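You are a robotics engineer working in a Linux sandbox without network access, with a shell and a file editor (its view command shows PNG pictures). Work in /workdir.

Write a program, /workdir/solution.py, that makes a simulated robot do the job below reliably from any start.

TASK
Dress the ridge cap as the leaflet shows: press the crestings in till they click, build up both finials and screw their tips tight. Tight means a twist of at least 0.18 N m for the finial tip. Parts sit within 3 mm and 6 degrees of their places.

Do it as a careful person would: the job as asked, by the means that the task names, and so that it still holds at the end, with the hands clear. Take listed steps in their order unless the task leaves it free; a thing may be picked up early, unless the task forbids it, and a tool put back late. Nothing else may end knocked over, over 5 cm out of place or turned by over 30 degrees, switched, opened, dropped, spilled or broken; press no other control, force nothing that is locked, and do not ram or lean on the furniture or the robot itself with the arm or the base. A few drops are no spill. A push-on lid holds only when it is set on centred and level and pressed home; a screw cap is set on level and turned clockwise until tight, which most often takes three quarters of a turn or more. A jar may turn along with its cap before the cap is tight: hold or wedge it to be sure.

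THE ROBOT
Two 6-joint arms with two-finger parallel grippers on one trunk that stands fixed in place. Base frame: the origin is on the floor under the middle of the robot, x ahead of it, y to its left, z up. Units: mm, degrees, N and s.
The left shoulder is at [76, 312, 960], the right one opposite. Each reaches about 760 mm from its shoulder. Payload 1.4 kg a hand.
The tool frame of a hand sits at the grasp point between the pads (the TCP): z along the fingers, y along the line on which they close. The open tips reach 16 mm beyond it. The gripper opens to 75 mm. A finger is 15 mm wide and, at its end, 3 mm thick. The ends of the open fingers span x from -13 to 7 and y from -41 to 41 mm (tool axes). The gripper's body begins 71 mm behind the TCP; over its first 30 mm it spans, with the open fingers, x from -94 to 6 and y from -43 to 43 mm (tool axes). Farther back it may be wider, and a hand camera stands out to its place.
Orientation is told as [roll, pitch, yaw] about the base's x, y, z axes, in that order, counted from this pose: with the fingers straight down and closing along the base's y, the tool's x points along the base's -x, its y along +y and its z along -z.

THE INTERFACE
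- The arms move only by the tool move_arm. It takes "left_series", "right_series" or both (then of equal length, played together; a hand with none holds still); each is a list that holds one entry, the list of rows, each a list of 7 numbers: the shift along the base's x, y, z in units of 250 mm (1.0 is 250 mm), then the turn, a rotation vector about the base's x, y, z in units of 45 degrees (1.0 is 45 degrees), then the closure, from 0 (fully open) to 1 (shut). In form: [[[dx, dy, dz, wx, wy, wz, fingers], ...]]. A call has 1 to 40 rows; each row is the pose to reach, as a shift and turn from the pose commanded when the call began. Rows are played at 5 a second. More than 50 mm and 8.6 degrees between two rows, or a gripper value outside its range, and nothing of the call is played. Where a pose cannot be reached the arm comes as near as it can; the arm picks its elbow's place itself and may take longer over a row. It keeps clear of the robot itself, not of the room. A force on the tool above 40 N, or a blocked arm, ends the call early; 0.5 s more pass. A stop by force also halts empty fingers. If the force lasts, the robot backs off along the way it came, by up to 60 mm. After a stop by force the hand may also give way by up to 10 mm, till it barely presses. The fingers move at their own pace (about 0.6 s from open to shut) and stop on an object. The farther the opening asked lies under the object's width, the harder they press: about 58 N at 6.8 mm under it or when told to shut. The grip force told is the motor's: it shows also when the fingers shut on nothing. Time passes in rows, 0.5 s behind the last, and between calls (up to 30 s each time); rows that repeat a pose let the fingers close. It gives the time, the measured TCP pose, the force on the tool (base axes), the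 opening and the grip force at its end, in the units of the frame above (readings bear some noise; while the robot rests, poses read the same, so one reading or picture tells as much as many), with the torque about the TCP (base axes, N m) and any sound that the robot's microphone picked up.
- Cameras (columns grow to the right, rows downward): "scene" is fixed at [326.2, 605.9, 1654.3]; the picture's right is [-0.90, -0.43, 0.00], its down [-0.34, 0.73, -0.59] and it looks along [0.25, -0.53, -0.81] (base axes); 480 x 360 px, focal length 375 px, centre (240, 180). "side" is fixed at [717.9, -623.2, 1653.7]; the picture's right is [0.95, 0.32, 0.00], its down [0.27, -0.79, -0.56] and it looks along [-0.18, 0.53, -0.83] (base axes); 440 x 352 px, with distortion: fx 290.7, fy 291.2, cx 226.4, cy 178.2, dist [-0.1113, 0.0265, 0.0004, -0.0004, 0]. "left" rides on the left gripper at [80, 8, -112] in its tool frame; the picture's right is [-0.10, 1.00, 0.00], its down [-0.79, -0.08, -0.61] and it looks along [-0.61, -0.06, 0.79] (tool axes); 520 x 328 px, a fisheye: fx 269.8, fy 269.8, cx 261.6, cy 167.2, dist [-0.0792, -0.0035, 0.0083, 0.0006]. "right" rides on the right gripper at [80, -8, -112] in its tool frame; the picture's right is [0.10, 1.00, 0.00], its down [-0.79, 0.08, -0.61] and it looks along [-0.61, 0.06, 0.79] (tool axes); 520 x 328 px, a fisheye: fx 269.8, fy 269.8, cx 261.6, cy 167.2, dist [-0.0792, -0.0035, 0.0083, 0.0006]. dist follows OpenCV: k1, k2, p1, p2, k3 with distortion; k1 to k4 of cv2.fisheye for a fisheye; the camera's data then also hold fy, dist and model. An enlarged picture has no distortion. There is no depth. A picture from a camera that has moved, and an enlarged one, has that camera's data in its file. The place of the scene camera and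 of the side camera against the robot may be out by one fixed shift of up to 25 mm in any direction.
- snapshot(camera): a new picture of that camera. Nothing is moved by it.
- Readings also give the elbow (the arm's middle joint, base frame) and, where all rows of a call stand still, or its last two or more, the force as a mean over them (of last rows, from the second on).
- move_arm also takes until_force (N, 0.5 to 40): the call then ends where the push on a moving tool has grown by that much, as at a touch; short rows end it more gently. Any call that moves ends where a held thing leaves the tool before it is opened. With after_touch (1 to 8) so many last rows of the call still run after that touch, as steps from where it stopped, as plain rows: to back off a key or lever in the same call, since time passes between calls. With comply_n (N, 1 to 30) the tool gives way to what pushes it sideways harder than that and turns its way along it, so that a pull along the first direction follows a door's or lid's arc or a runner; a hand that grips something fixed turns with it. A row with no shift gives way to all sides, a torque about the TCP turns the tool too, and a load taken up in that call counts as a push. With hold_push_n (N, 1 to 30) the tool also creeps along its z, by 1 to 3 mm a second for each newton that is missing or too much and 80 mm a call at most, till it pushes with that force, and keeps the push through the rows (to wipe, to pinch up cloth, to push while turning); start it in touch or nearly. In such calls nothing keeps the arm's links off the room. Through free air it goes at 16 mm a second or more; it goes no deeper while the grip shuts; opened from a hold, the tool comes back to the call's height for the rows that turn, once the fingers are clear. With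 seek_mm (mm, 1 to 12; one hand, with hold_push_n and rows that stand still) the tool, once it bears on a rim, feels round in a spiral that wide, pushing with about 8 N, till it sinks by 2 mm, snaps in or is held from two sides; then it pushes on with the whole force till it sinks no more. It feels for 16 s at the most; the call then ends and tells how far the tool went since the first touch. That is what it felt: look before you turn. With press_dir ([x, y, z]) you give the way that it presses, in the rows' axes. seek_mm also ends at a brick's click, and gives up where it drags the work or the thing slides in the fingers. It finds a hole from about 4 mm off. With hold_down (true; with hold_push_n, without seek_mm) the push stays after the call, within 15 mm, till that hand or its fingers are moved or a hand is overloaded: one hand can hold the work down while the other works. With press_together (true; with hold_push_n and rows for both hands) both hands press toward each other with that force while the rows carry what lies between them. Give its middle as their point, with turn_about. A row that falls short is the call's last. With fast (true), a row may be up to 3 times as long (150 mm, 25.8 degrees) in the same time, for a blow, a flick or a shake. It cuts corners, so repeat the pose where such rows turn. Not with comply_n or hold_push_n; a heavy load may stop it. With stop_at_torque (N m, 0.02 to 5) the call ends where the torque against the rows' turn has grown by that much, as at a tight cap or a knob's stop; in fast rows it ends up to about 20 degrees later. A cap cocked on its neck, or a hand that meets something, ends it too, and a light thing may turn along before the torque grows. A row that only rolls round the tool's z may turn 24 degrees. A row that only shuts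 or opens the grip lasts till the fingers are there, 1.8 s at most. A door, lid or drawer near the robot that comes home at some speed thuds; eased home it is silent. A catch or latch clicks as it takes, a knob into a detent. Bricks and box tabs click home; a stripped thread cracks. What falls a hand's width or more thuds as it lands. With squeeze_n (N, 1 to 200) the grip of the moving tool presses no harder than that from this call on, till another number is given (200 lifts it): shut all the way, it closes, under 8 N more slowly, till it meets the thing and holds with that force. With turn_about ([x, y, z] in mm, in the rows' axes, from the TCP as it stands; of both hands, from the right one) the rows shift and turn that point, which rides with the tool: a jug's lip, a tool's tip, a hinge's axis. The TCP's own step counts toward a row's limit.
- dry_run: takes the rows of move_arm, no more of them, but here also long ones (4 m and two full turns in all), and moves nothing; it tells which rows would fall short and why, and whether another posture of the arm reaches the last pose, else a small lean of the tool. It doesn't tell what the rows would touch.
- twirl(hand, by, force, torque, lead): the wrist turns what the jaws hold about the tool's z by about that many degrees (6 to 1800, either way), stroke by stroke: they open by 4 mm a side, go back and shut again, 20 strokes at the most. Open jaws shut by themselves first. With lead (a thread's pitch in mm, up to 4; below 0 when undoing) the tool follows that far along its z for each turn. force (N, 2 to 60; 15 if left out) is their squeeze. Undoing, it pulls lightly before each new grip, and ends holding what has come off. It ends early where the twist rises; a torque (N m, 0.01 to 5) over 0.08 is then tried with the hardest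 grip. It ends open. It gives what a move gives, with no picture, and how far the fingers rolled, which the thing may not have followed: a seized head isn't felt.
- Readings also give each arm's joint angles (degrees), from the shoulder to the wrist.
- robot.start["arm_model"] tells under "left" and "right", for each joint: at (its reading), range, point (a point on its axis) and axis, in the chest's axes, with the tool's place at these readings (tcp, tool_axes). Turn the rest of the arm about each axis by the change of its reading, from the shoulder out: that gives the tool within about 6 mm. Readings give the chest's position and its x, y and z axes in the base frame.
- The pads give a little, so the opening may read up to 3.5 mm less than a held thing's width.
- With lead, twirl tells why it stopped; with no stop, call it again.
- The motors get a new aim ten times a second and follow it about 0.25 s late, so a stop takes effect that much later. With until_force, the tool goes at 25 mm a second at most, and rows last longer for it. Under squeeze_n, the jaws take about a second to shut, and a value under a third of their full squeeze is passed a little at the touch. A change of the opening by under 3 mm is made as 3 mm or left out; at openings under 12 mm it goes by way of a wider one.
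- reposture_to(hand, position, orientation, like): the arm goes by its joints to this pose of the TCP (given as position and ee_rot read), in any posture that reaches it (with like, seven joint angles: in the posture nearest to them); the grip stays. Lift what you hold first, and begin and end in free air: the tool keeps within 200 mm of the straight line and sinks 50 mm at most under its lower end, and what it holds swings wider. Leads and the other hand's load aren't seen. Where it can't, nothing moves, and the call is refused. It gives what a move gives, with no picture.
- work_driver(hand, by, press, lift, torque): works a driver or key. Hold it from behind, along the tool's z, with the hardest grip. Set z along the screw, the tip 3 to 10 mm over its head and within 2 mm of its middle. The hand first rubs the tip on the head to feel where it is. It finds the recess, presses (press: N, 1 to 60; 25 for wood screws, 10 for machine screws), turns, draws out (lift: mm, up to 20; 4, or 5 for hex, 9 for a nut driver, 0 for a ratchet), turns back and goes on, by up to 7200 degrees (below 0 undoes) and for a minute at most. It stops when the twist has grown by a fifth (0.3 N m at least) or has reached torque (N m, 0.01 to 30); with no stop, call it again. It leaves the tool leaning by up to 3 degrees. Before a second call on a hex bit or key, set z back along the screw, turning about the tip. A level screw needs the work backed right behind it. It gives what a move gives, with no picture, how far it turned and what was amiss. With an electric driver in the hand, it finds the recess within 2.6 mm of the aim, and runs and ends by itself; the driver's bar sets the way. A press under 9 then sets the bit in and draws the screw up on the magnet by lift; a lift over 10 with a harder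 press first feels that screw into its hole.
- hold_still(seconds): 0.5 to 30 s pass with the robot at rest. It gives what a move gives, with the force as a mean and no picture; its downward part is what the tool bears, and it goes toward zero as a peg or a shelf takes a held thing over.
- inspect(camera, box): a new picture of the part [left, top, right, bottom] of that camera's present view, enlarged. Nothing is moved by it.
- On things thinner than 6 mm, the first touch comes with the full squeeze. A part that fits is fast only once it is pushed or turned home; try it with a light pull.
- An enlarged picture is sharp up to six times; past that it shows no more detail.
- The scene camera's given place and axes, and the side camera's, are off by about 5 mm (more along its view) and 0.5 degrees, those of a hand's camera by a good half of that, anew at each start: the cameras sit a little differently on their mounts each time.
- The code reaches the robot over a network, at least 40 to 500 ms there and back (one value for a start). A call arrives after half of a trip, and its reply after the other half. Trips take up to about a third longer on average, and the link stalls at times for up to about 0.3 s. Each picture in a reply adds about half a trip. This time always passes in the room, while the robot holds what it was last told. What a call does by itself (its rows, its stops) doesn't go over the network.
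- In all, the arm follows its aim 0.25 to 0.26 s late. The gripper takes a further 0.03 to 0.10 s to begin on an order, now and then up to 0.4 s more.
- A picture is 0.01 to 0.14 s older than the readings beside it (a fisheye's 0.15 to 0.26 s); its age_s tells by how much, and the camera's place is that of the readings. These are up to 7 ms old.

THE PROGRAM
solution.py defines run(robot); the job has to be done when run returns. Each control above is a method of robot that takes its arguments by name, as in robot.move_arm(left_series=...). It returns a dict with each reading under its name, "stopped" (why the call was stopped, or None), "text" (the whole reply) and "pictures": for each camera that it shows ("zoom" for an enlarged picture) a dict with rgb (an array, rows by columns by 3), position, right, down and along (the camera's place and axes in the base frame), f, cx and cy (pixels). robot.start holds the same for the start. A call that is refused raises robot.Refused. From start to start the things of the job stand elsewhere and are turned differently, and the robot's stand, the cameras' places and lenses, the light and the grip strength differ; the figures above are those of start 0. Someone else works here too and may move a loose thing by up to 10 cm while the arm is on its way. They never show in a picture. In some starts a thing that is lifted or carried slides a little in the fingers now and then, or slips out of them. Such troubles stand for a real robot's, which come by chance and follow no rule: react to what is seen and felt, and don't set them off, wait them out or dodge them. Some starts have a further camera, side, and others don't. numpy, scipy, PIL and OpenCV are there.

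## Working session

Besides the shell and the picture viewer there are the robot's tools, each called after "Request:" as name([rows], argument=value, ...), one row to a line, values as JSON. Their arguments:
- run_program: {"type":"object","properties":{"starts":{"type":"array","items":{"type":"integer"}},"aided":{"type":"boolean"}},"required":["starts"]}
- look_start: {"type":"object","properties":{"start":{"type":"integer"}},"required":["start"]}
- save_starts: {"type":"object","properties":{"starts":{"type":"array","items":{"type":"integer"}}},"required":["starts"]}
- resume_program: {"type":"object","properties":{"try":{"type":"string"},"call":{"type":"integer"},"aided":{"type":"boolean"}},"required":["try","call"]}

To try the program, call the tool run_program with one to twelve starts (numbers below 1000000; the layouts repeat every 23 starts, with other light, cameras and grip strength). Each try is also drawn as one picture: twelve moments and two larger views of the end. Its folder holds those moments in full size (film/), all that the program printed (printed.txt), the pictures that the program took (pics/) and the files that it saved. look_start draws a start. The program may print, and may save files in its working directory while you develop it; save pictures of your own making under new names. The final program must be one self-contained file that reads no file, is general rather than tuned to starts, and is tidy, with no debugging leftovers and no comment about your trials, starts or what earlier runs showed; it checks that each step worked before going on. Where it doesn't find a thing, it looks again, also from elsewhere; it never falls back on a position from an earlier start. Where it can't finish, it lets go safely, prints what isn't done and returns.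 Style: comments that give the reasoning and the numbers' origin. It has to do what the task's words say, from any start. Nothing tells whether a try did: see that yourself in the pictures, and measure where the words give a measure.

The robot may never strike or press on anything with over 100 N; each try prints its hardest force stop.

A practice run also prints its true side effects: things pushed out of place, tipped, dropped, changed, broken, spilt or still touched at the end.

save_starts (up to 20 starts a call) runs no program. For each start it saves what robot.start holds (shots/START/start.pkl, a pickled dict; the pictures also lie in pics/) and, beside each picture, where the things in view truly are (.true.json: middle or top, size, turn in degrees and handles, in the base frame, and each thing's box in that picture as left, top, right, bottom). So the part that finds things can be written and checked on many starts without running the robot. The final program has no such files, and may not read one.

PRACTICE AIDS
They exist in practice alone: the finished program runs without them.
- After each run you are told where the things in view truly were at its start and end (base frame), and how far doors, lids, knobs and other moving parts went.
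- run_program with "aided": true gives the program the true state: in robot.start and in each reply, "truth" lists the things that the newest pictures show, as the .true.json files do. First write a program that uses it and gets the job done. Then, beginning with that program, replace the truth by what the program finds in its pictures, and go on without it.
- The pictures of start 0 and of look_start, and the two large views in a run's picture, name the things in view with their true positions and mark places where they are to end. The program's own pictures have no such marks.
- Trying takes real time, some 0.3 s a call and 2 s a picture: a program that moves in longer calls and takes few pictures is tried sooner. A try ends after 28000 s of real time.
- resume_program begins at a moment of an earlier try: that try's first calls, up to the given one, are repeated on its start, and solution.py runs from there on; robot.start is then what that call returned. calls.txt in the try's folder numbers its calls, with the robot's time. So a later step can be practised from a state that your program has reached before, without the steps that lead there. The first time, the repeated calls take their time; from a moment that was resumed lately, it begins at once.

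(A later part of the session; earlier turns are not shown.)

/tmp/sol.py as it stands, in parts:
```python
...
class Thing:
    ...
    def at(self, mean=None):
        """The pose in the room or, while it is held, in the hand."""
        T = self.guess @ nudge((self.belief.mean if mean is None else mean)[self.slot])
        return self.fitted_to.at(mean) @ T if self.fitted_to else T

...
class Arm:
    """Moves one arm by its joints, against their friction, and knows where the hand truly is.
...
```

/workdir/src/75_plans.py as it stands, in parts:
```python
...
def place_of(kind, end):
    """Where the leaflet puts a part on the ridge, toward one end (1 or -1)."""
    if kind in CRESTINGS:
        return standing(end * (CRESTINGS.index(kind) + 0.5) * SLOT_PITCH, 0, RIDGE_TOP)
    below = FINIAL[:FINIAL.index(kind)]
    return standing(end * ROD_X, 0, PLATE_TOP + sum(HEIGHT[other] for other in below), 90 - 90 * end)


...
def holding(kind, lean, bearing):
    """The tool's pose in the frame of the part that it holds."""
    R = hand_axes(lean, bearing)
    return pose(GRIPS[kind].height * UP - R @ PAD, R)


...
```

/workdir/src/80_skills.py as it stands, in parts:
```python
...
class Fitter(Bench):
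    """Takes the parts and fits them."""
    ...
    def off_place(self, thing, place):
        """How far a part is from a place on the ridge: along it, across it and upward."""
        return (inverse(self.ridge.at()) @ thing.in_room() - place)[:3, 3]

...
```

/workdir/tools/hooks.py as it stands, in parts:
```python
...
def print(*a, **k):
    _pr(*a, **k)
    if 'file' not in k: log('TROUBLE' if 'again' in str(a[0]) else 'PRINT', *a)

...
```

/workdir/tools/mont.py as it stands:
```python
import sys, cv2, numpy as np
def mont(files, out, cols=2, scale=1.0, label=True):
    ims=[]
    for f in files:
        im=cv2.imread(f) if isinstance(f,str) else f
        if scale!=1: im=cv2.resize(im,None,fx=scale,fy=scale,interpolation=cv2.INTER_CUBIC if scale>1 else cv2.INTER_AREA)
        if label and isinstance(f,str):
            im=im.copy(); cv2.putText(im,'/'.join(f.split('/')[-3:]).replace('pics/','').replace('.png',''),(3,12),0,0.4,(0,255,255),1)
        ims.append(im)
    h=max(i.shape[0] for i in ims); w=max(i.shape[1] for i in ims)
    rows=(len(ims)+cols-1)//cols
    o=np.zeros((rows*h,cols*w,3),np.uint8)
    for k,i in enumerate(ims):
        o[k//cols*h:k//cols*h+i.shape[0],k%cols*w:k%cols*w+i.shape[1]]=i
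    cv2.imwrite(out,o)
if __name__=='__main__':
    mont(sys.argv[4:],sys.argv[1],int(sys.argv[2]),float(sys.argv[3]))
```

View /workdir/runs/082_start335/film.png

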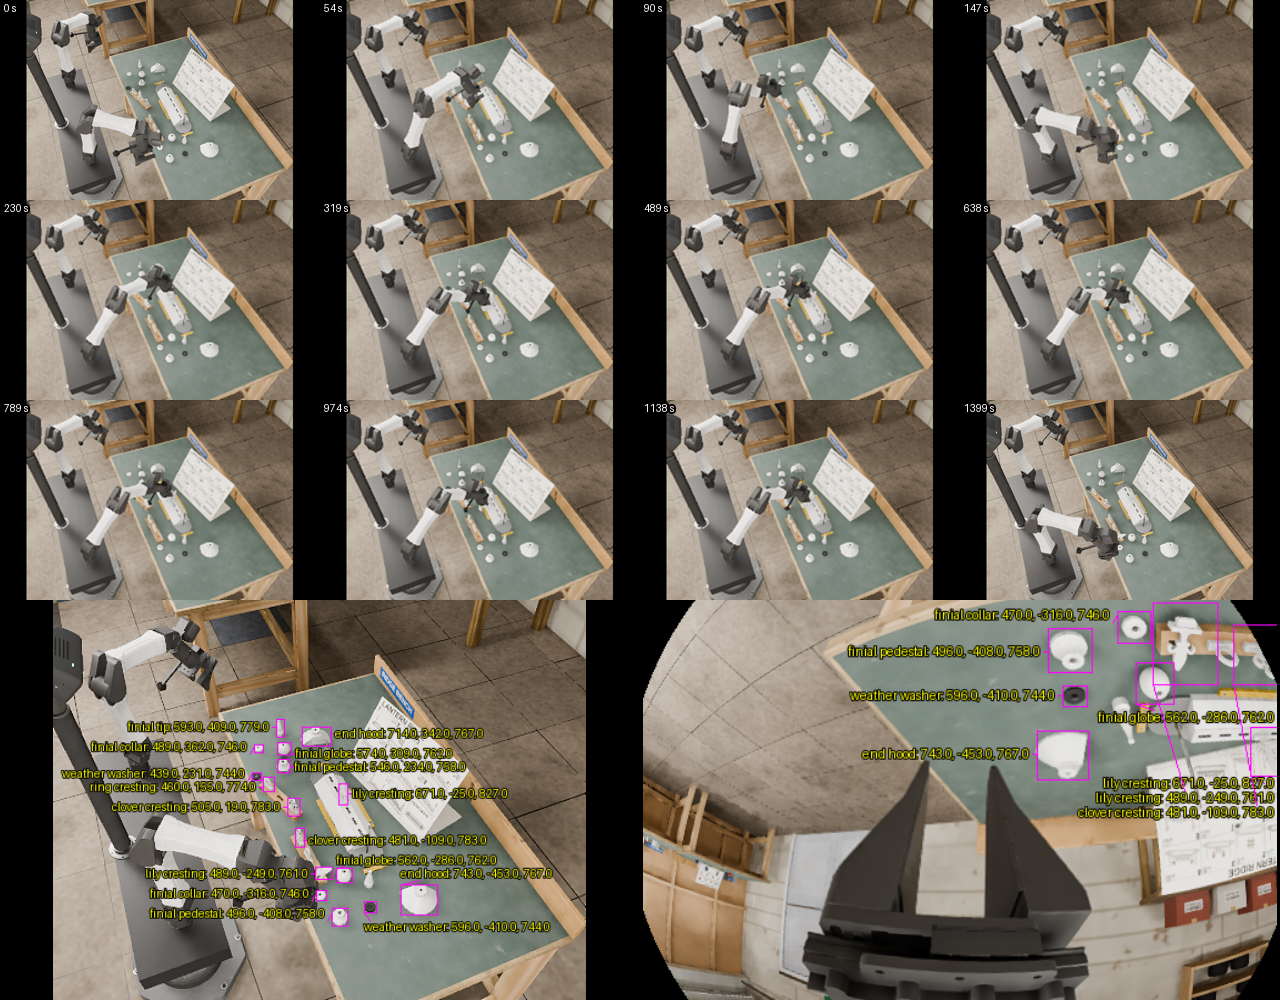

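```bash
cd /workdir; ls runs/082_start335 runs/082_start335/film; cat tools/trk.py; wc -l runs/082_start335/calls.txt; sed -n 1,5p runs/082_start335/calls.txt | cut -c1-300; grep -n -i -E "stop|click|snap|thud|force" runs/082_start335/calls.txt | cut -c1-220 | head -40
```

```text
runs/082_start335:
calls.txt
film
film.png
pics
printed.txt
solution.py

runs/082_start335/film:
00_0s.png
01_54s.png
02_90s.png
03_147s.png
04_230s.png
05_319s.png
06_489s.png
07_638s.png
08_789s.png
09_974s.png
10_1138s.png
11_1399s.png
# usage: trk.py run t_from t_to : calls with their pictures, for unaided runs
import sys, json, glob, os, re
run, a, b = sys.argv[1], float(sys.argv[2]), float(sys.argv[3])
calls = [l.split() for l in open(f'runs/{run}/calls.txt') if l.split()[0].isdigit()]
pics = sorted((f for f in glob.glob(f'runs/{run}/pics/*.json') if not os.path.basename(f).startswith('000_')), key=lambda f: int(os.path.basename(f).split('_')[0]))
k = 0; out = []; last = 0
for c in calls:
    t = float(c[1]); pic = None
    if c[3] in ('snapshot', 'inspect'):
        pic = pics[k] if k < len(pics) else None; k += 1
    if a <= t <= b:
        if pic:
            d = json.load(open(pic)); nm = os.path.basename(pic)[:-5]
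            out.append(f"\n#{c[0]} {t} {nm}{d['position']}" if c[3] == 'snapshot' else nm)
        else: out.append(f"{c[3][0]}{t - last:.1f}")
    last = t
print(' '.join(out)); print(k, len(pics))
1011 runs/082_start335/calls.txt
1 0.8 s reposture_to
2 3.9 s move_arm
3 4.9 s move_arm
4 5.0 s snapshot
5 5.4 s inspect
4:4 5.0 s snapshot
8:8 6.9 s snapshot
11:11 14.8 s snapshot
22:22 26.0 s snapshot
29:29 33.8 s snapshot
32:32 37.2 s snapshot
37:37 44.5 s snapshot
40:40 45.3 s snapshot
43:43 54.2 s snapshot
53:53 65.9 s snapshot
57:57 70.9 s snapshot
61:61 75.5 s snapshot
66:66 86.7 s snapshot
70:70 90.4 s snapshot
76:76 95.3 s snapshot
85:85 104.6 s snapshot
91:91 111.7 s snapshot
95:95 115.1 s snapshot
105:105 126.5 s snapshot
110:110 133.2 s snapshot
114:114 138.8 s snapshot
118:118 143.6 s snapshot
125:125 154.8 s snapshot
129:129 159.3 s snapshot
133:133 164.9 s snapshot
137:137 169.7 s snapshot
143:143 178.8 s snapshot
148:148 187.2 s snapshot
154:154 196.2 s snapshot
158:158 202.2 s snapshot
165:165 213.7 s snapshot
169:169 217.7 s snapshot
171:171 218.5 s snapshot
177:177 224.9 s snapshot
183:183 232.4 s snapshot
187:187 235.8 s snapshot
194:194 241.7 s snapshot
201:201 247.7 s snapshot
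208:208 253.5 s snapshot
215:215 259.5 s snapshot
```

```bash
cd /workdir; python3 tools/trk.py 082_start335 95 420
```

```text
m1.0 
#76 95.3 090_right[347.3, 39.2, 820.8] 092_zoom m1.3 m1.0 m1.1 m1.0 m1.2 m2.2 m1.0 
#85 104.6 101_right[348.6, 39.6, 853.6] 102_zoom m1.8 m2.7 m1.0 m1.0 
#91 111.7 108_right[526.4, -31.6, 888.2] 109_zoom m1.8 m1.1 
#95 115.1 113_right[526.8, -26.9, 870.6] 114_zoom m1.2 m1.3 r0.7 m1.1 m1.2 m3.2 m1.1 m1.0 
#105 126.5 124_right[360.3, -157.0, 1081.5] 125_zoom m3.8 m1.0 m1.1 
#110 133.2 130_right[286.0, -165.6, 1083.3] m3.4 m1.1 m1.0 
#114 138.8 135_right[284.8, -411.6, 1084.7] m2.6 m1.1 m1.0 
#118 143.6 139_right[415.7, -407.7, 1063.4] m3.2 m1.0 r0.9 m3.9 m1.0 m1.1 
#125 154.8 148_left[360.9, 156.5, 1080.0] m2.3 m1.0 m1.0 
#129 159.3 152_left[284.0, 165.7, 1085.0] m3.4 m1.0 m1.1 
#133 164.9 157_left[283.4, 407.4, 1084.6] m2.5 m1.1 m1.1 
#137 169.7 161_left[416.7, 409.4, 1059.9] m3.0 m1.1 m2.8 m1.1 m1.0 
#143 178.8 168_right[400.6, -357.0, 1076.1] 169_zoom m5.4 m1.0 m1.1 
#148 187.2 174_right[380.8, -450.1, 1064.8] m2.6 m1.0 m3.1 m1.1 m1.1 
#154 196.2 181_left[398.6, 358.5, 1077.8] m3.8 m1.0 m1.1 
#158 202.2 185_left[377.6, 448.0, 1067.0] 186_zoom m3.9 m1.0 m3.9 m1.1 m1.0 
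#165 213.7 193_right[352.4, -265.1, 860.8] 194_zoom m2.3 m1.0 
#169 217.7 198_right[345.1, -265.9, 816.6] 199_zoom 
#171 218.5 200_right[345.1, -265.8, 816.6] 201_zoom m1.2 m1.3 m2.2 m1.1 
#177 224.9 206_right[343.4, -264.9, 859.8] 207_zoom m1.5 m3.3 m1.1 m1.0 
#183 232.4 213_right[521.3, -28.7, 885.3] 214_zoom m1.8 m1.0 
#187 235.8 217_right[521.0, -28.2, 868.1] 218_zoom m1.2 m1.2 m1.1 m1.0 m1.0 
#194 241.7 224_right[524.7, -27.5, 859.7] 225_zoom m1.1 m1.1 m1.1 m1.0 m1.0 
#201 247.7 232_right[523.9, -23.9, 849.7] 233_zoom m1.2 m1.0 m1.0 m1.1 m1.0 
#208 253.5 239_right[524.2, -24.0, 849.9] 240_zoom m1.2 m1.1 m1.0 m1.0 m1.1 
#215 259.5 247_right[525.3, -24.1, 846.6] 248_zoom m1.2 m1.0 m1.1 m1.0 
#221 264.4 253_right[530.7, -27.2, 848.9] 254_zoom m1.3 m1.0 m1.0 m1.1 m1.0 
#228 270.4 260_right[530.8, -26.5, 848.8] 261_zoom m1.2 m1.0 m1.1 m1.0 m1.0 
#235 276.1 268_right[530.9, -27.0, 848.9] 269_zoom m1.2 m1.0 m1.1 m1.1 m2.0 m1.3 m1.2 m1.7 r0.9 m5.3 m2.6 m5.5 m2.0 r0.9 m4.8 m1.9 r0.9 m5.0 m1.9 r1.0 m5.4 m1.9 r0.9 m6.5 m1.4 r0.9 m6.2 m1.9 r0.9 m6.2 m2.0 r1.0 m1.6 m2.9 m1.0 m1.1 
#273 361.8 311_right[358.4, -158.3, 1083.4] 312_zoom 313_zoom 
#276 370.2 314_right[358.4, -158.4, 1083.3] m4.4 m1.1 r0.9 m3.9 m1.0 m1.1 
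#283 382.7 322_left[360.3, 156.4, 1081.6] 323_zoom 324_zoom 
#286 391.4 325_left[360.5, 156.4, 1081.8] m4.2 m1.1 m5.6 m1.0 m1.1 
#292 404.5 332_right[527.0, -26.0, 869.8] 333_zoom m2.0 m1.0 
#296 408.0 336_right[530.8, -23.2, 857.4] 337_zoom m1.2 m1.0 m1.1 m1.0 m1.1 
#303 413.9 343_right[532.2, -22.0, 855.4] 344_zoom m1.1 m1.1 m1.0 m1.1 m1.0 
#310 419.7 351_right[530.5, -19.9, 853.9]
272 272
```

```bash
cd /workdir; P=runs/082_start335/pics; python3 tools/mont.py /tmp/m1.png 4 0.7 $P/101_right.png $P/102_zoom.png $P/109_zoom.png $P/114_zoom.png $P/113_right.png $P/124_right.png $P/125_zoom.png $P/169_zoom.png $P/193_right.png $P/194_zoom.png $P/201_zoom.png $P/207_zoom.png $P/213_right.png $P/214_zoom.png $P/225_zoom.png $P/269_zoom.png
```

```text
(no output)
```

View /tmp/m1.png

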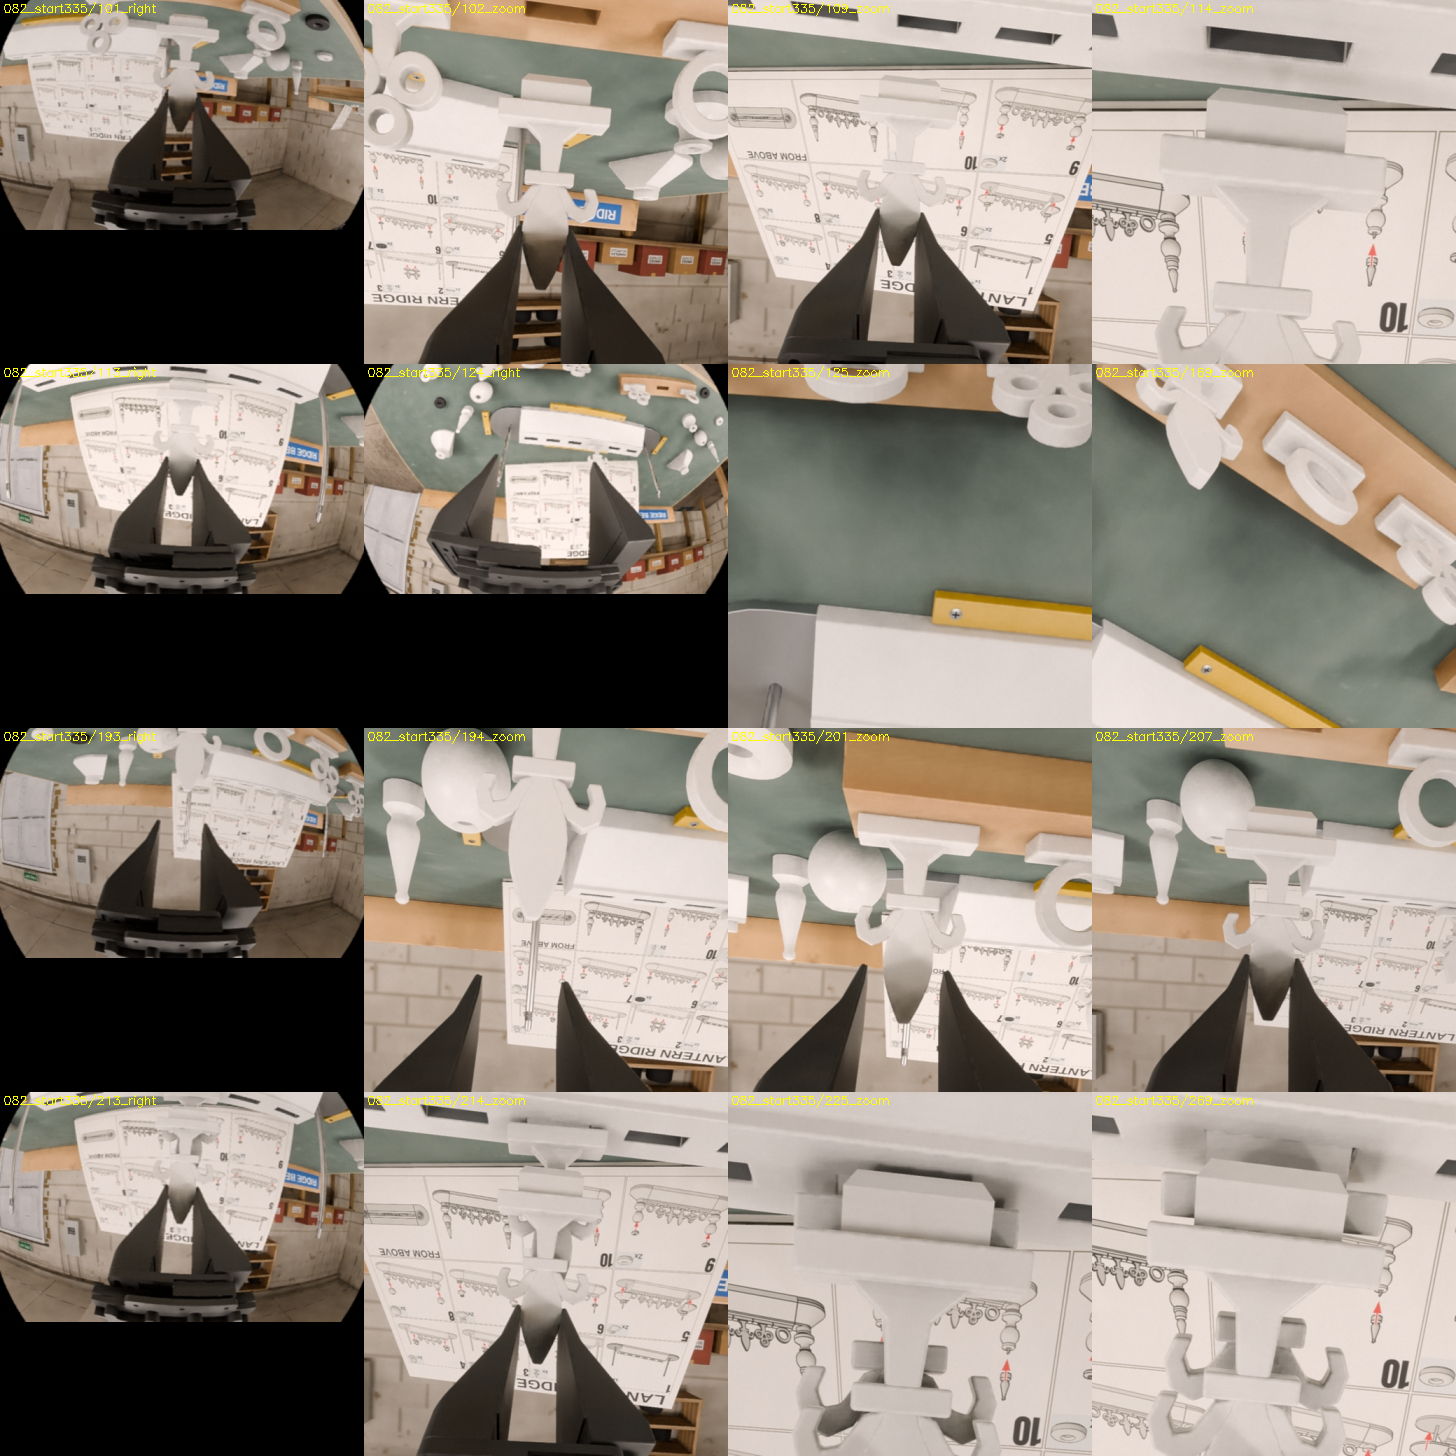

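```bash
cd /workdir; cat > solution.py <<'EOF'
def run(robot):
    s = robot.start
    print({k: v for k, v in s.items() if k.startswith("right_") or k in ("t", "stopped", "heard")})
    print(s["text"][:600])
EOF
sed -n 88,106p runs/082_start335/calls.txt; cat runs/082_start335/pics/113_right.json | head -c 900
```

```text
88 109.6 s move_arm
89 110.6 s move_arm
90 111.6 s move_arm
91 111.7 s snapshot
92 112.1 s inspect
93 113.9 s move_arm
94 115.0 s move_arm
95 115.1 s snapshot
96 115.5 s inspect
97 116.7 s move_arm
98 118.0 s move_arm
99 118.7 s reposture_to
100 119.8 s move_arm
101 121.0 s move_arm
102 124.2 s move_arm
103 125.3 s move_arm
104 126.3 s move_arm
105 126.5 s snapshot
106 127.2 s inspect
{"position": [526.8, -26.9, 870.6], "right": [-0.0423, 0.9976, -0.0537], "down": [-0.1416, 0.0472, 0.9888], "along": [0.989, 0.0494, 0.1393], "f": 269.8, "cx": 261.6, "cy": 167.2, "fy": 269.8, "dist": [-0.0792, -0.0035, 0.0083, 0.0006], "model": "fisheye", "age_s": 0.242}
```

Request:
resume_program(try="082_start335", call=95)

```text
start 335: the program ran to its end; ended at 115 s after 0 calls; force stops 0; side effects: ridge lily0 is still touched; picture: runs/083_start335/film.png
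truly, at the start (base frame, mm): end hood middle [714.0, 342.0, 767.0], turned 77.0 degrees; weather washer middle [439.0, 231.0, 744.0], turned 102.0 degrees; finial pedestal middle [546.0, 234.0, 758.0], turned 83.0 degrees; finial globe middle [574.0, 309.0, 762.0], turned 96.0 degrees; finial collar middle [489.0, 362.0, 746.0], turned 74.0 degrees; end hood middle [743.0, -453.0, 767.0], turned -112.0 degrees; weather washer middle [596.0, -410.0, 744.0], turned -114.0 degrees; finial pedestal middle [496.0, -408.0, 758.0], turned -100.0 degrees; finial globe middle [562.0, -286.0, 762.0], turned -106.0 degrees; finial collar middle [470.0, -316.0, 746.0], turned -92.0 degrees; lily cresting middle [484.0, 88.0, 793.0], turned -72.0 degrees; clover cresting middle [506.0, 20.0, 783.0], turned -72.0 degrees; ring cresting middle [461.0, 156.0, 774.0], turned -72.0 degrees; finial tip middle [593.0, 409.0, 779.0], turned -120.0 degrees; lily cresting middle [489.0, -253.0, 793.0], turned -87.0 degrees; clover cresting middle [481.0, -109.0, 783.0], turned -87.0 degrees
truly, at the end (base frame, mm): end hood middle [714.0, 342.0, 767.0], turned 77.0 degrees; weather washer middle [439.0, 231.0, 744.0], turned 102.0 degrees; finial pedestal middle [546.0, 234.0, 758.0], turned 83.0 degrees; finial globe middle [574.0, 309.0, 762.0], turned 96.0 degrees; finial collar middle [489.0, 362.0, 746.0], turned 74.0 degrees; end hood middle [743.0, -453.0, 767.0], turned -112.0 degrees; weather washer middle [596.0, -410.0, 744.0], turned -114.0 degrees; finial pedestal middle [496.0, -408.0, 758.0], turned -100.0 degrees; finial globe middle [562.0, -286.0, 762.0], turned -106.0 degrees; finial collar middle [470.0, -316.0, 746.0], turned -92.0 degrees; lily cresting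 middle [671.0, -25.0, 847.0], turned -90.0 degrees; clover cresting middle [505.0, 19.0, 783.0], turned -72.0 degrees; ring cresting middle [460.0, 155.0, 774.0], turned -72.0 degrees; finial tip middle [593.0, 409.0, 779.0], turned -120.0 degrees; lily cresting middle [489.0, -253.0, 793.0], turned -87.0 degrees; clover cresting middle [481.0, -109.0, 783.0], turned -87.0 degrees
{'stopped': None, 't': 115.1, 'right_position': [662.9, -21.1, 884.7], 'right_ee_rot': [3.7, -60.3, -3.6], 'right_contact_force': [-1.5, -0.3, 0.2], 'right_ft_torque': [0.0, 0.04, 0.01], 'right_grip_width': 20.2, 'right_grasp_force': 54.8, 'right_joint angles': [29.9, 58.5, 0.0, 57.2, 7.4, 115.1, 17.6], 'right_elbow': [271.8, -178.1, 1098.0]}
taken
```

Request:
resume_program(try="082_start335", call=98)

```text
start 335: the program ran to its end; ended at 118 s after 0 calls; force stops 0; side effects: ridge lily0 is still touched; picture: runs/084_start335/film.png
truly, at the start (base frame, mm): end hood middle [714.0, 342.0, 767.0], turned 77.0 degrees; weather washer middle [439.0, 231.0, 744.0], turned 102.0 degrees; finial pedestal middle [546.0, 234.0, 758.0], turned 83.0 degrees; finial globe middle [574.0, 309.0, 762.0], turned 96.0 degrees; finial collar middle [489.0, 362.0, 746.0], turned 74.0 degrees; end hood middle [743.0, -453.0, 767.0], turned -112.0 degrees; weather washer middle [596.0, -410.0, 744.0], turned -114.0 degrees; finial pedestal middle [496.0, -408.0, 758.0], turned -100.0 degrees; finial globe middle [562.0, -286.0, 762.0], turned -106.0 degrees; finial collar middle [470.0, -316.0, 746.0], turned -92.0 degrees; lily cresting middle [484.0, 88.0, 793.0], turned -72.0 degrees; clover cresting middle [506.0, 20.0, 783.0], turned -72.0 degrees; ring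 cresting middle [461.0, 156.0, 774.0], turned -72.0 degrees; finial tip middle [593.0, 409.0, 779.0], turned -120.0 degrees; lily cresting middle [489.0, -253.0, 793.0], turned -87.0 degrees; clover cresting middle [481.0, -109.0, 783.0], turned -87.0 degrees
truly, at the end (base frame, mm): end hood middle [714.0, 342.0, 767.0], turned 77.0 degrees; weather washer middle [439.0, 231.0, 744.0], turned 102.0 degrees; finial pedestal middle [546.0, 234.0, 758.0], turned 83.0 degrees; finial globe middle [574.0, 309.0, 762.0], turned 96.0 degrees; finial collar middle [489.0, 362.0, 746.0], turned 74.0 degrees; end hood middle [743.0, -453.0, 767.0], turned -112.0 degrees; weather washer middle [596.0, -410.0, 744.0], turned -114.0 degrees; finial pedestal middle [496.0, -408.0, 758.0], turned -100.0 degrees; finial globe middle [562.0, -286.0, 762.0], turned -106.0 degrees; finial collar middle [470.0, -316.0, 746.0], turned -92.0 degrees; lily cresting middle [670.0, -25.0, 844.0], turned -90.0 degrees; clover cresting middle [505.0, 19.0, 783.0], turned -72.0 degrees; ring cresting middle [460.0, 155.0, 774.0], turned -72.0 degrees; finial tip middle [593.0, 409.0, 779.0], turned -120.0 degrees; lily cresting middle [489.0, -253.0, 793.0], turned -87.0 degrees; clover cresting middle [481.0, -109.0, 783.0], turned -87.0 degrees
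{'stopped': None, 't': 117.9, 'right_position': [662.3, -21.9, 882.1], 'right_ee_rot': [3.1, -60.2, -3.0], 'right_contact_force': [-0.2, -0.1, -0.7], 'right_ft_torque': [0.01, 0.07, 0.02], 'right_grip_width': 20.2, 'right_grasp_force': 54.6, 'right_joint angles': [29.9, 58.5, 0.0, 57.9, 6.8, 115.1, 17.3], 'right_elbow': [272.0, -177.9, 1098.0]}
t: 117.9
left_position: [330.4, 478.3, 1016.2]
left_ee_rot: [-2.4, -30.9, 27.6]
left_contact_force: [1.3, 0.7, 0.8]
left_ft_torque: [0.06, -0.01, 0.02]
left_grip_width: 75.0
left_grasp_force: 0.0
left_joint angles: [-35.8, -6.8, 0.0, 105.3, 51.1, 83.4, -7.1]
left_elbow: [50.9, 293.1, 1222.0]
right_position: [662.3, -21.9, 882.1]
right_ee_rot: [3.1, -60.2, -3.0]
right_contact_force: [-0.2, -0.1, -0.7]
right_ft_torque: [0.01, 0.07, 0.02]
right_grip_width: 20.2
right_grasp_force: 54.6
right_joint angles: [29.9, 58.5, 0.0, 57.9, 6.8, 115.1, 17.3]
right_elbow: [272.0, -177.9, 1098.0]
right joints a
```

Request:
resume_program(try="082_start335", call=101)

```text
start 335: the program ran to its end; ended at 121 s after 0 calls; force stops 0; side effects: none; picture: runs/085_start335/film.png
truly, at the start (base frame, mm): end hood middle [714.0, 342.0, 767.0], turned 77.0 degrees; weather washer middle [439.0, 231.0, 744.0], turned 102.0 degrees; finial pedestal middle [546.0, 234.0, 758.0], turned 83.0 degrees; finial globe middle [574.0, 309.0, 762.0], turned 96.0 degrees; finial collar middle [489.0, 362.0, 746.0], turned 74.0 degrees; end hood middle [743.0, -453.0, 767.0], turned -112.0 degrees; weather washer middle [596.0, -410.0, 744.0], turned -114.0 degrees; finial pedestal middle [496.0, -408.0, 758.0], turned -100.0 degrees; finial globe middle [562.0, -286.0, 762.0], turned -106.0 degrees; finial collar middle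 [470.0, -316.0, 746.0], turned -92.0 degrees; lily cresting middle [484.0, 88.0, 793.0], turned -72.0 degrees; clover cresting middle [506.0, 20.0, 783.0], turned -72.0 degrees; ring cresting middle [461.0, 156.0, 774.0], turned -72.0 degrees; finial tip middle [593.0, 409.0, 779.0], turned -120.0 degrees; lily cresting middle [489.0, -253.0, 793.0], turned -87.0 degrees; clover cresting middle [481.0, -109.0, 783.0], turned -87.0 degrees
truly, at the end (base frame, mm): end hood middle [714.0, 342.0, 767.0], turned 77.0 degrees; weather washer middle [439.0, 231.0, 744.0], turned 102.0 degrees; finial pedestal middle [546.0, 234.0, 758.0], turned 83.0 degrees; finial globe middle [574.0, 309.0, 762.0], turned 96.0 degrees; finial collar middle [489.0, 362.0, 746.0], turned 74.0 degrees; end hood middle [743.0, -453.0, 767.0], turned -112.0 degrees; weather washer middle [596.0, -410.0, 744.0], turned -114.0 degrees; finial pedestal middle [496.0, -408.0, 758.0], turned -100.0 degrees; finial globe middle [562.0, -286.0, 762.0], turned -106.0 degrees; finial collar middle [470.0, -316.0, 746.0], turned -92.0 degrees; lily cresting middle [543.0, -27.0, 746.0], turned -96.0 degrees; clover cresting middle [505.0, 19.0, 783.0], turned -72.0 degrees; ring cresting middle [460.0, 155.0, 774.0], turned -72.0 degrees; finial tip middle [593.0, 409.0, 779.0], turned -120.0 degrees; lily cresting middle [489.0, -253.0, 793.0], turned -87.0 degrees; clover cresting middle [481.0, -109.0, 783.0], turned -87.0 degrees
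{'stopped': None, 't': 121.1, 'right_position': [666.3, -20.5, 886.8], 'right_ee_rot': [4.9, -61.5, -4.7], 'right_contact_force': [-0.3, 0.7, 0.5], 'right_mean force': [-0.47, -0.12, 0.0], 'right_ft_torque': [0.0, 0.07, 0.03], 'right_grip_width': 27.3, 'right_grasp_force': 0.0, 'right_joint angles': [29.8, 58.5, 0.0, 57.9, 5.3, 115.2, 17.3], 'right_elbow': [272.8, -178.1, 1098.0]}
t: 121.1
left_position: [330.3, 478.2, 1016.1]
left_ee_rot: [-2.4, -30.9, 27.6]
left_contact_force: [1.3, 0.7, 0.8]
left_mean force: [0.89, 0.13, 0.07]
left_ft_torque: [0.01, -0.02, 0.05]
left_grip_width: 75.0
left_grasp_force: 0.0
left_joint angles: [-35.8, -6.8, 0.0, 105.3, 51.1, 83.4, -7.1]
left_elbow: [51.0, 292.9, 1222.2]
right_position: [666.3, -20.5, 886.8]
right_ee_rot: [4.9, -61.5, -4.7]
right_contact_force: [-0.3, 0.7, 0.5]
right_mean force: [-0.47, -0.12, 0.0]
right_ft_torque: [0.0, 0.07, 0.03]
right_grip_width: 27.3
right_grasp_force: 0.0
right_joint angles: [29.8, 58.5, 0.0, 57.9,
```

```bash
cd /workdir; cat > solution.py <<'EOF'
def run(robot):
    print("\n".join(l for l in robot.start["text"].splitlines() if not l.startswith(("left", "chest"))))
EOF
python3 tools/mont.py /tmp/m1.png 2 1.6 runs/082_start335/pics/124_right.png runs/082_start335/pics/130_right.png
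```

```text
(no output)
```

Request:
resume_program(try="082_start335", call=98)

```text
start 335: the program ran to its end; ended at 118 s after 0 calls; force stops 0; side effects: ridge lily0 is still touched; picture: runs/086_start335/film.png
truly, at the start (base frame, mm): end hood middle [714.0, 342.0, 767.0], turned 77.0 degrees; weather washer middle [439.0, 231.0, 744.0], turned 102.0 degrees; finial pedestal middle [546.0, 234.0, 758.0], turned 83.0 degrees; finial globe middle [574.0, 309.0, 762.0], turned 96.0 degrees; finial collar middle [489.0, 362.0, 746.0], turned 74.0 degrees; end hood middle [743.0, -453.0, 767.0], turned -112.0 degrees; weather washer middle [596.0, -410.0, 744.0], turned -114.0 degrees; finial pedestal middle [496.0, -408.0, 758.0], turned -100.0 degrees; finial globe middle [562.0, -286.0, 762.0], turned -106.0 degrees; finial collar middle [470.0, -316.0, 746.0], turned -92.0 degrees; lily cresting middle [484.0, 88.0, 793.0], turned -72.0 degrees; clover cresting middle [506.0, 20.0, 783.0], turned -72.0 degrees; ring cresting middle [461.0, 156.0, 774.0], turned -72.0 degrees; finial tip middle [593.0, 409.0, 779.0], turned -120.0 degrees; lily cresting middle [489.0, -253.0, 793.0], turned -87.0 degrees; clover cresting middle [481.0, -109.0, 783.0], turned -87.0 degrees
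truly, at the end (base frame, mm): end hood middle [714.0, 342.0, 767.0], turned 77.0 degrees; weather washer middle [439.0, 231.0, 744.0], turned 102.0 degrees; finial pedestal middle [546.0, 234.0, 758.0], turned 83.0 degrees; finial globe middle [574.0, 309.0, 762.0], turned 96.0 degrees; finial collar middle [489.0, 362.0, 746.0], turned 74.0 degrees; end hood middle [743.0, -453.0, 767.0], turned -112.0 degrees; weather washer middle [596.0, -410.0, 744.0], turned -114.0 degrees; finial pedestal middle [496.0, -408.0, 758.0], turned -100.0 degrees; finial globe middle [562.0, -286.0, 762.0], turned -106.0 degrees; finial collar middle [470.0, -316.0, 746.0], turned -92.0 degrees; lily cresting middle [670.0, -25.0, 844.0], turned -90.0 degrees; clover cresting middle [505.0, 19.0, 783.0], turned -72.0 degrees; ring cresting middle [460.0, 155.0, 774.0], turned -72.0 degrees; finial tip middle [593.0, 409.0, 779.0], turned -120.0 degrees; lily cresting middle [489.0, -253.0, 793.0], turned -87.0 degrees; clover cresting middle [481.0, -109.0, 783.0], turned -87.0 degrees
t: 117.9
right_position: [662.3, -21.9, 882.1]
right_ee_rot: [3.1, -60.2, -3.0]
right_contact_force: [-0.2, -0.1, -0.7]
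right_ft_torque: [0.01, 0.07, 0.02]
right_grip_width: 20.2
right_grasp_force: 54.6
right_joint angles: [29.9, 58.5, 0.0, 57.9, 6.8, 115.1, 17.3]
right_elbow: [272.0, -177.9, 1098.0]
right joints allow a turn about the tool's z of: [100.0, -130.0]
```

Request:
resume_program(try="082_start335", call=100)

```text
start 335: the program ran to its end; ended at 120 s after 0 calls; force stops 0; side effects: ridge lily0 is still touched; picture: runs/087_start335/film.png
truly, at the start (base frame, mm): end hood middle [714.0, 342.0, 767.0], turned 77.0 degrees; weather washer middle [439.0, 231.0, 744.0], turned 102.0 degrees; finial pedestal middle [546.0, 234.0, 758.0], turned 83.0 degrees; finial globe middle [574.0, 309.0, 762.0], turned 96.0 degrees; finial collar middle [489.0, 362.0, 746.0], turned 74.0 degrees; end hood middle [743.0, -453.0, 767.0], turned -112.0 degrees; weather washer middle [596.0, -410.0, 744.0], turned -114.0 degrees; finial pedestal middle [496.0, -408.0, 758.0], turned -100.0 degrees; finial globe middle [562.0, -286.0, 762.0], turned -106.0 degrees; finial collar middle [470.0, -316.0, 746.0], turned -92.0 degrees; lily cresting middle [484.0, 88.0, 793.0], turned -72.0 degrees; clover cresting middle [506.0, 20.0, 783.0], turned -72.0 degrees; ring cresting middle [461.0, 156.0, 774.0], turned -72.0 degrees; finial tip middle [593.0, 409.0, 779.0], turned -120.0 degrees; lily cresting middle [489.0, -253.0, 793.0], turned -87.0 degrees; clover cresting middle [481.0, -109.0, 783.0], turned -87.0 degrees
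truly, at the end (base frame, mm): end hood middle [714.0, 342.0, 767.0], turned 77.0 degrees; weather washer middle [439.0, 231.0, 744.0], turned 102.0 degrees; finial pedestal middle [546.0, 234.0, 758.0], turned 83.0 degrees; finial globe middle [574.0, 309.0, 762.0], turned 96.0 degrees; finial collar middle [489.0, 362.0, 746.0], turned 74.0 degrees; end hood middle [743.0, -453.0, 767.0], turned -112.0 degrees; weather washer middle [596.0, -410.0, 744.0], turned -114.0 degrees; finial pedestal middle [496.0, -408.0, 758.0], turned -100.0 degrees; finial globe middle [562.0, -286.0, 762.0], turned -106.0 degrees; finial collar middle [470.0, -316.0, 746.0], turned -92.0 degrees; lily cresting middle [675.0, -23.0, 848.0], turned -90.0 degrees; clover cresting middle [505.0, 19.0, 783.0], turned -72.0 degrees; ring cresting middle [460.0, 155.0, 774.0], turned -72.0 degrees; finial tip middle [593.0, 409.0, 779.0], turned -120.0 degrees; lily cresting middle [489.0, -253.0, 793.0], turned -87.0 degrees; clover cresting middle [481.0, -109.0, 783.0], turned -87.0 degrees
t: 119.8
right_position: [666.4, -20.5, 886.8]
right_ee_rot: [4.9, -61.5, -4.7]
right_contact_force: [1.0, 1.5, 0.5]
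right_mean force: [0.5, 0.5, -0.01]
right_ft_torque: [-0.01, 0.08, 0.02]
right_grip_width: 20.2
right_grasp_force: 54.8
right_joint angles: [29.8, 58.5, 0.0, 57.9, 5.3, 115.2, 17.3]
right_elbow: [272.8, -178.1, 1098.0]
right joints allow a turn about the tool's z of: [100.0, -130.0]
```

View /tmp/m1.png

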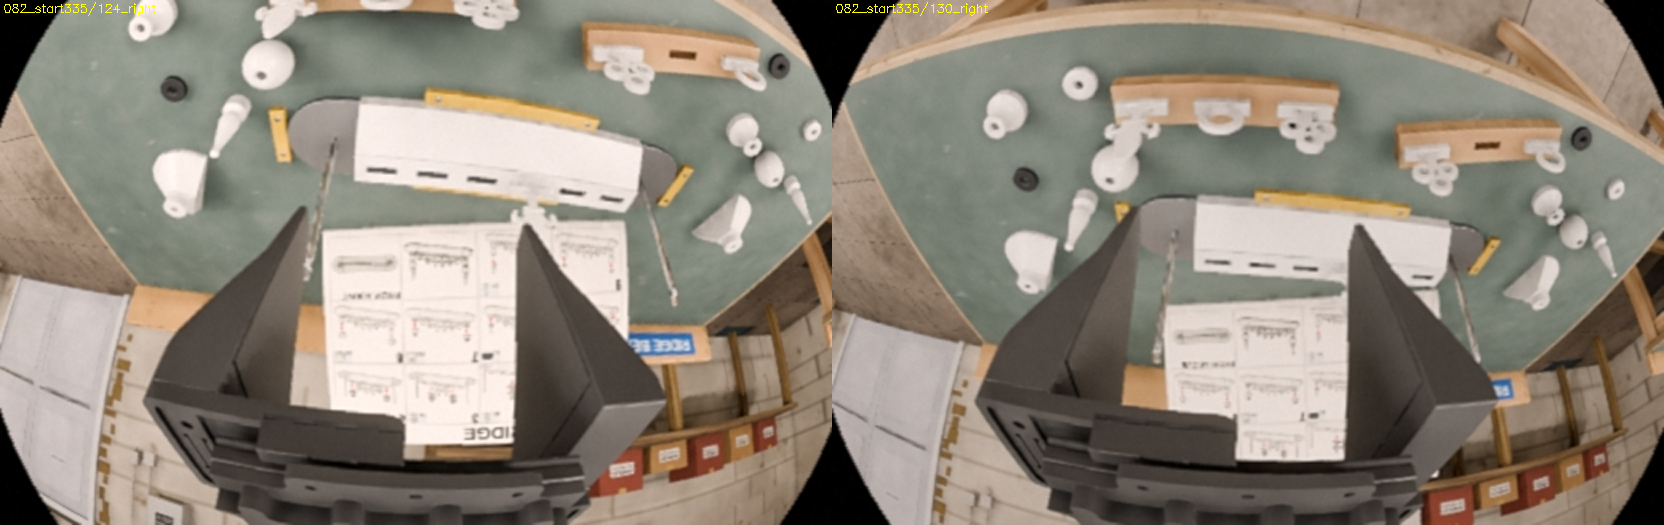

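```bash
cd /workdir; cat > /tmp/p1.py <<'EOF'

np.set_printoptions(precision=1, suppress=True)
_send, _rec, _fill = Arm.send, Fitter.recover, Fitter.fill
B = []
def send(self, *a, **k):
    r = _send(self, *a, **k)
    if self.held:
        print(self.reply["t"], self.reply["stopped"], self.width, B[0].off_place(self.held, place_of("lily", B[1])), self.reply.get("heard"))
    return r
def rec(self, arm, kind, end, attempt):
    if arm.held: print("recover", self.off_place(arm.held, place_of(kind, end)), arm.holding())
    _rec(self, arm, kind, end, attempt)
    print([(t.kind, t.at()[:3, 3]) for t in self.things if t.kind == "lily"])
    if arm.name == "right": raise SystemExit
def fill(self, kind, end):
    B[:] = self, end
    _fill(self, kind, end)
    raise SystemExit
Arm.send, Fitter.recover, Fitter.fill = send, rec, fill
_run = run
def run(robot):
    with suppress(SystemExit): _run(robot)
EOF
cat src/*.py /tmp/p1.py > solution.py
```

```text
(no output)
```

Request:
run_program(starts=[335], aided=true)

```text
start 335: the program ran to its end; ended at 135 s after 111 calls; force stops 0; side effects: none; picture: runs/088_start335/film.png
truly, at the start (base frame, mm): end hood middle [714.0, 342.0, 767.0], turned 77.0 degrees; weather washer middle [439.0, 231.0, 744.0], turned 102.0 degrees; finial pedestal middle [546.0, 234.0, 758.0], turned 83.0 degrees; finial globe middle [574.0, 309.0, 762.0], turned 96.0 degrees; finial collar middle [489.0, 362.0, 746.0], turned 74.0 degrees; end hood middle [743.0, -453.0, 767.0], turned -112.0 degrees; weather washer middle [596.0, -410.0, 744.0], turned -114.0 degrees; finial pedestal middle [496.0, -408.0, 758.0], turned -100.0 degrees; finial globe middle [562.0, -286.0, 762.0], turned -106.0 degrees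; finial collar middle [470.0, -316.0, 746.0], turned -92.0 degrees; lily cresting middle [484.0, 88.0, 793.0], turned -72.0 degrees; clover cresting middle [506.0, 20.0, 783.0], turned -72.0 degrees; ring cresting middle [461.0, 156.0, 774.0], turned -72.0 degrees; finial tip middle [593.0, 409.0, 779.0], turned -120.0 degrees; lily cresting middle [489.0, -253.0, 793.0], turned -87.0 degrees; clover cresting middle [481.0, -109.0, 783.0], turned -87.0 degrees
truly, at the end (base frame, mm): end hood middle [714.0, 342.0, 767.0], turned 77.0 degrees; weather washer middle [439.0, 231.0, 744.0], turned 102.0 degrees; finial pedestal middle [546.0, 234.0, 758.0], turned 83.0 degrees; finial globe middle [574.0, 309.0, 762.0], turned 96.0 degrees; finial collar middle [489.0, 362.0, 746.0], turned 74.0 degrees; end hood middle [743.0, -453.0, 767.0], turned -112.0 degrees; weather washer middle [596.0, -410.0, 744.0], turned -114.0 degrees; finial pedestal middle [496.0, -408.0, 758.0], turned -100.0 degrees; finial globe middle [562.0, -286.0, 762.0], turned -106.0 degrees; finial collar middle [470.0, -316.0, 746.0], turned -92.0 degrees; lily cresting middle [670.0, -25.0, 825.0], turned -91.0 degrees; clover cresting middle [506.0, 20.0, 783.0], turned -72.0 degrees; ring cresting middle [461.0, 157.0, 774.0], turned -72.0 degrees; finial tip middle [593.0, 409.0, 779.0], turned -120.0 degrees; lily cresting middle [489.0, -253.0, 793.0], turned -87.0 degrees; clover cresting middle [481.0, -109.0, 783.0], turned -87.0 degrees
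97.1 None 20.0 [117.3 184.8  14.5] None
98.1 None 20.0 [117.2 184.7  13.6] None
100.3 None 20.0 [121.8 180.3  67. ] None
103.0 None 20.0 [-1.7 -1.1 55.7] None
104.1 None 20.0 [ 2.   1.7 40.4] None
105.1 None 20.0 [-2.  -0.7 41.8] None
107.7 None 20.0 [ 1.   0.5 23.8] None
108.8 None 20.0 [ 0.6 -0.2 25.1] None
110.4 None 20.0 [-0.1 -0.1 21.1] None
111.4 None 20.0 [-0.  -0.3 21.3] None
114.0 None 20.0 [-0.4 -0.6  4.3] None
115.1 None 20.0 [0.3 2.4 0.6] None
117.5 None 20.0 [-1.1  0.7  1.2] None
118.8 None 20.0 [0.5 2.  0.6] None
120.7 stopped in row 7 (right hand): the arm was blocked; the commanded pose is now the measured one 20.0 [ 0.1  0.4 -1.2] snap
122.8 None 20.0 [-0.  -0.6  1.4] None
124.0 None 27.1 [-0.3 -1.   1.3] None
```

```bash
cd /workdir; cat > solution.py <<'EOF'
def run(robot):
    print("\n".join(l for l in robot.start["text"].splitlines() if l.startswith(("right_p", "right_e", "right_m", "right_g", "t:", "stop", "heard"))))
EOF
grep -n "TENON *[=,]" src/20_shapes.py; grep -n "def forget" -A8 src/70_survey.py | head -3
```

```text
15:TENON = 14.0         # how far a cresting reaches below its foot
229:    def forget(self, thing):
230-        if thing.fitted_to:
231-            self.dropped.add(thing.kind)
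```

Request:
resume_program(try="082_start335", call=102)

```text
start 335: the program ran to its end; ended at 124 s after 0 calls; force stops 0; side effects: none; picture: runs/089_start335/film.png
truly, at the start (base frame, mm): end hood middle [714.0, 342.0, 767.0], turned 77.0 degrees; weather washer middle [439.0, 231.0, 744.0], turned 102.0 degrees; finial pedestal middle [546.0, 234.0, 758.0], turned 83.0 degrees; finial globe middle [574.0, 309.0, 762.0], turned 96.0 degrees; finial collar middle [489.0, 362.0, 746.0], turned 74.0 degrees; end hood middle [743.0, -453.0, 767.0], turned -112.0 degrees; weather washer middle [596.0, -410.0, 744.0], turned -114.0 degrees; finial pedestal middle [496.0, -408.0, 758.0], turned -100.0 degrees; finial globe middle [562.0, -286.0, 762.0], turned -106.0 degrees; finial collar middle [470.0, -316.0, 746.0], turned -92.0 degrees; lily cresting middle [484.0, 88.0, 793.0], turned -72.0 degrees; clover cresting middle [506.0, 20.0, 783.0], turned -72.0 degrees; ring cresting middle [461.0, 156.0, 774.0], turned -72.0 degrees; finial tip middle [593.0, 409.0, 779.0], turned -120.0 degrees; lily cresting middle [489.0, -253.0, 793.0], turned -87.0 degrees; clover cresting middle [481.0, -109.0, 783.0], turned -87.0 degrees
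truly, at the end (base frame, mm): end hood middle [714.0, 342.0, 767.0], turned 77.0 degrees; weather washer middle [439.0, 231.0, 744.0], turned 102.0 degrees; finial pedestal middle [546.0, 234.0, 758.0], turned 83.0 degrees; finial globe middle [574.0, 309.0, 762.0], turned 96.0 degrees; finial collar middle [489.0, 362.0, 746.0], turned 74.0 degrees; end hood middle [743.0, -453.0, 767.0], turned -112.0 degrees; weather washer middle [596.0, -410.0, 744.0], turned -114.0 degrees; finial pedestal middle [496.0, -408.0, 758.0], turned -100.0 degrees; finial globe middle [562.0, -286.0, 762.0], turned -106.0 degrees; finial collar middle [470.0, -316.0, 746.0], turned -92.0 degrees; lily cresting middle [543.0, -27.0, 746.0], turned -96.0 degrees; clover cresting middle [505.0, 19.0, 783.0], turned -72.0 degrees; ring cresting middle [460.0, 155.0, 774.0], turned -72.0 degrees; finial tip middle [593.0, 409.0, 779.0], turned -120.0 degrees; lily cresting middle [489.0, -253.0, 793.0], turned -87.0 degrees; clover cresting middle [481.0, -109.0, 783.0], turned -87.0 degrees
t: 124.2
right_position: [478.8, -150.5, 1010.0]
right_ee_rot: [0.6, -23.5, -0.8]
right_grip_width: 75.0
right_grasp_force: 0.1
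right_elbow: [197.0, -247.9, 1192.0]
```

Request:
resume_program(try="082_start335", call=97)

```text
start 335: the program ran to its end; ended at 117 s after 0 calls; force stops 0; side effects: ridge lily0 is still touched; picture: runs/090_start335/film.png
truly, at the start (base frame, mm): end hood middle [714.0, 342.0, 767.0], turned 77.0 degrees; weather washer middle [439.0, 231.0, 744.0], turned 102.0 degrees; finial pedestal middle [546.0, 234.0, 758.0], turned 83.0 degrees; finial globe middle [574.0, 309.0, 762.0], turned 96.0 degrees; finial collar middle [489.0, 362.0, 746.0], turned 74.0 degrees; end hood middle [743.0, -453.0, 767.0], turned -112.0 degrees; weather washer middle [596.0, -410.0, 744.0], turned -114.0 degrees; finial pedestal middle [496.0, -408.0, 758.0], turned -100.0 degrees; finial globe middle [562.0, -286.0, 762.0], turned -106.0 degrees; finial collar middle [470.0, -316.0, 746.0], turned -92.0 degrees; lily cresting middle [484.0, 88.0, 793.0], turned -72.0 degrees; clover cresting middle [506.0, 20.0, 783.0], turned -72.0 degrees; ring cresting middle [461.0, 156.0, 774.0], turned -72.0 degrees; finial tip middle [593.0, 409.0, 779.0], turned -120.0 degrees; lily cresting middle [489.0, -253.0, 793.0], turned -87.0 degrees; clover cresting middle [481.0, -109.0, 783.0], turned -87.0 degrees
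truly, at the end (base frame, mm): end hood middle [714.0, 342.0, 767.0], turned 77.0 degrees; weather washer middle [439.0, 231.0, 744.0], turned 102.0 degrees; finial pedestal middle [546.0, 234.0, 758.0], turned 83.0 degrees; finial globe middle [574.0, 309.0, 762.0], turned 96.0 degrees; finial collar middle [489.0, 362.0, 746.0], turned 74.0 degrees; end hood middle [743.0, -453.0, 767.0], turned -112.0 degrees; weather washer middle [596.0, -410.0, 744.0], turned -114.0 degrees; finial pedestal middle [496.0, -408.0, 758.0], turned -100.0 degrees; finial globe middle [562.0, -286.0, 762.0], turned -106.0 degrees; finial collar middle [470.0, -316.0, 746.0], turned -92.0 degrees; lily cresting middle [669.0, -26.0, 842.0], turned -90.0 degrees; clover cresting middle [505.0, 19.0, 783.0], turned -72.0 degrees; ring cresting middle [460.0, 155.0, 774.0], turned -72.0 degrees; finial tip middle [593.0, 409.0, 779.0], turned -120.0 degrees; lily cresting middle [489.0, -253.0, 793.0], turned -87.0 degrees; clover cresting middle [481.0, -109.0, 783.0], turned -87.0 degrees
t: 116.7
right_position: [660.9, -22.7, 880.2]
right_ee_rot: [3.1, -59.7, -3.2]
right_grip_width: 20.2
right_grasp_force: 54.6
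right_elbow: [273.0, -177.9, 1098.0]
```

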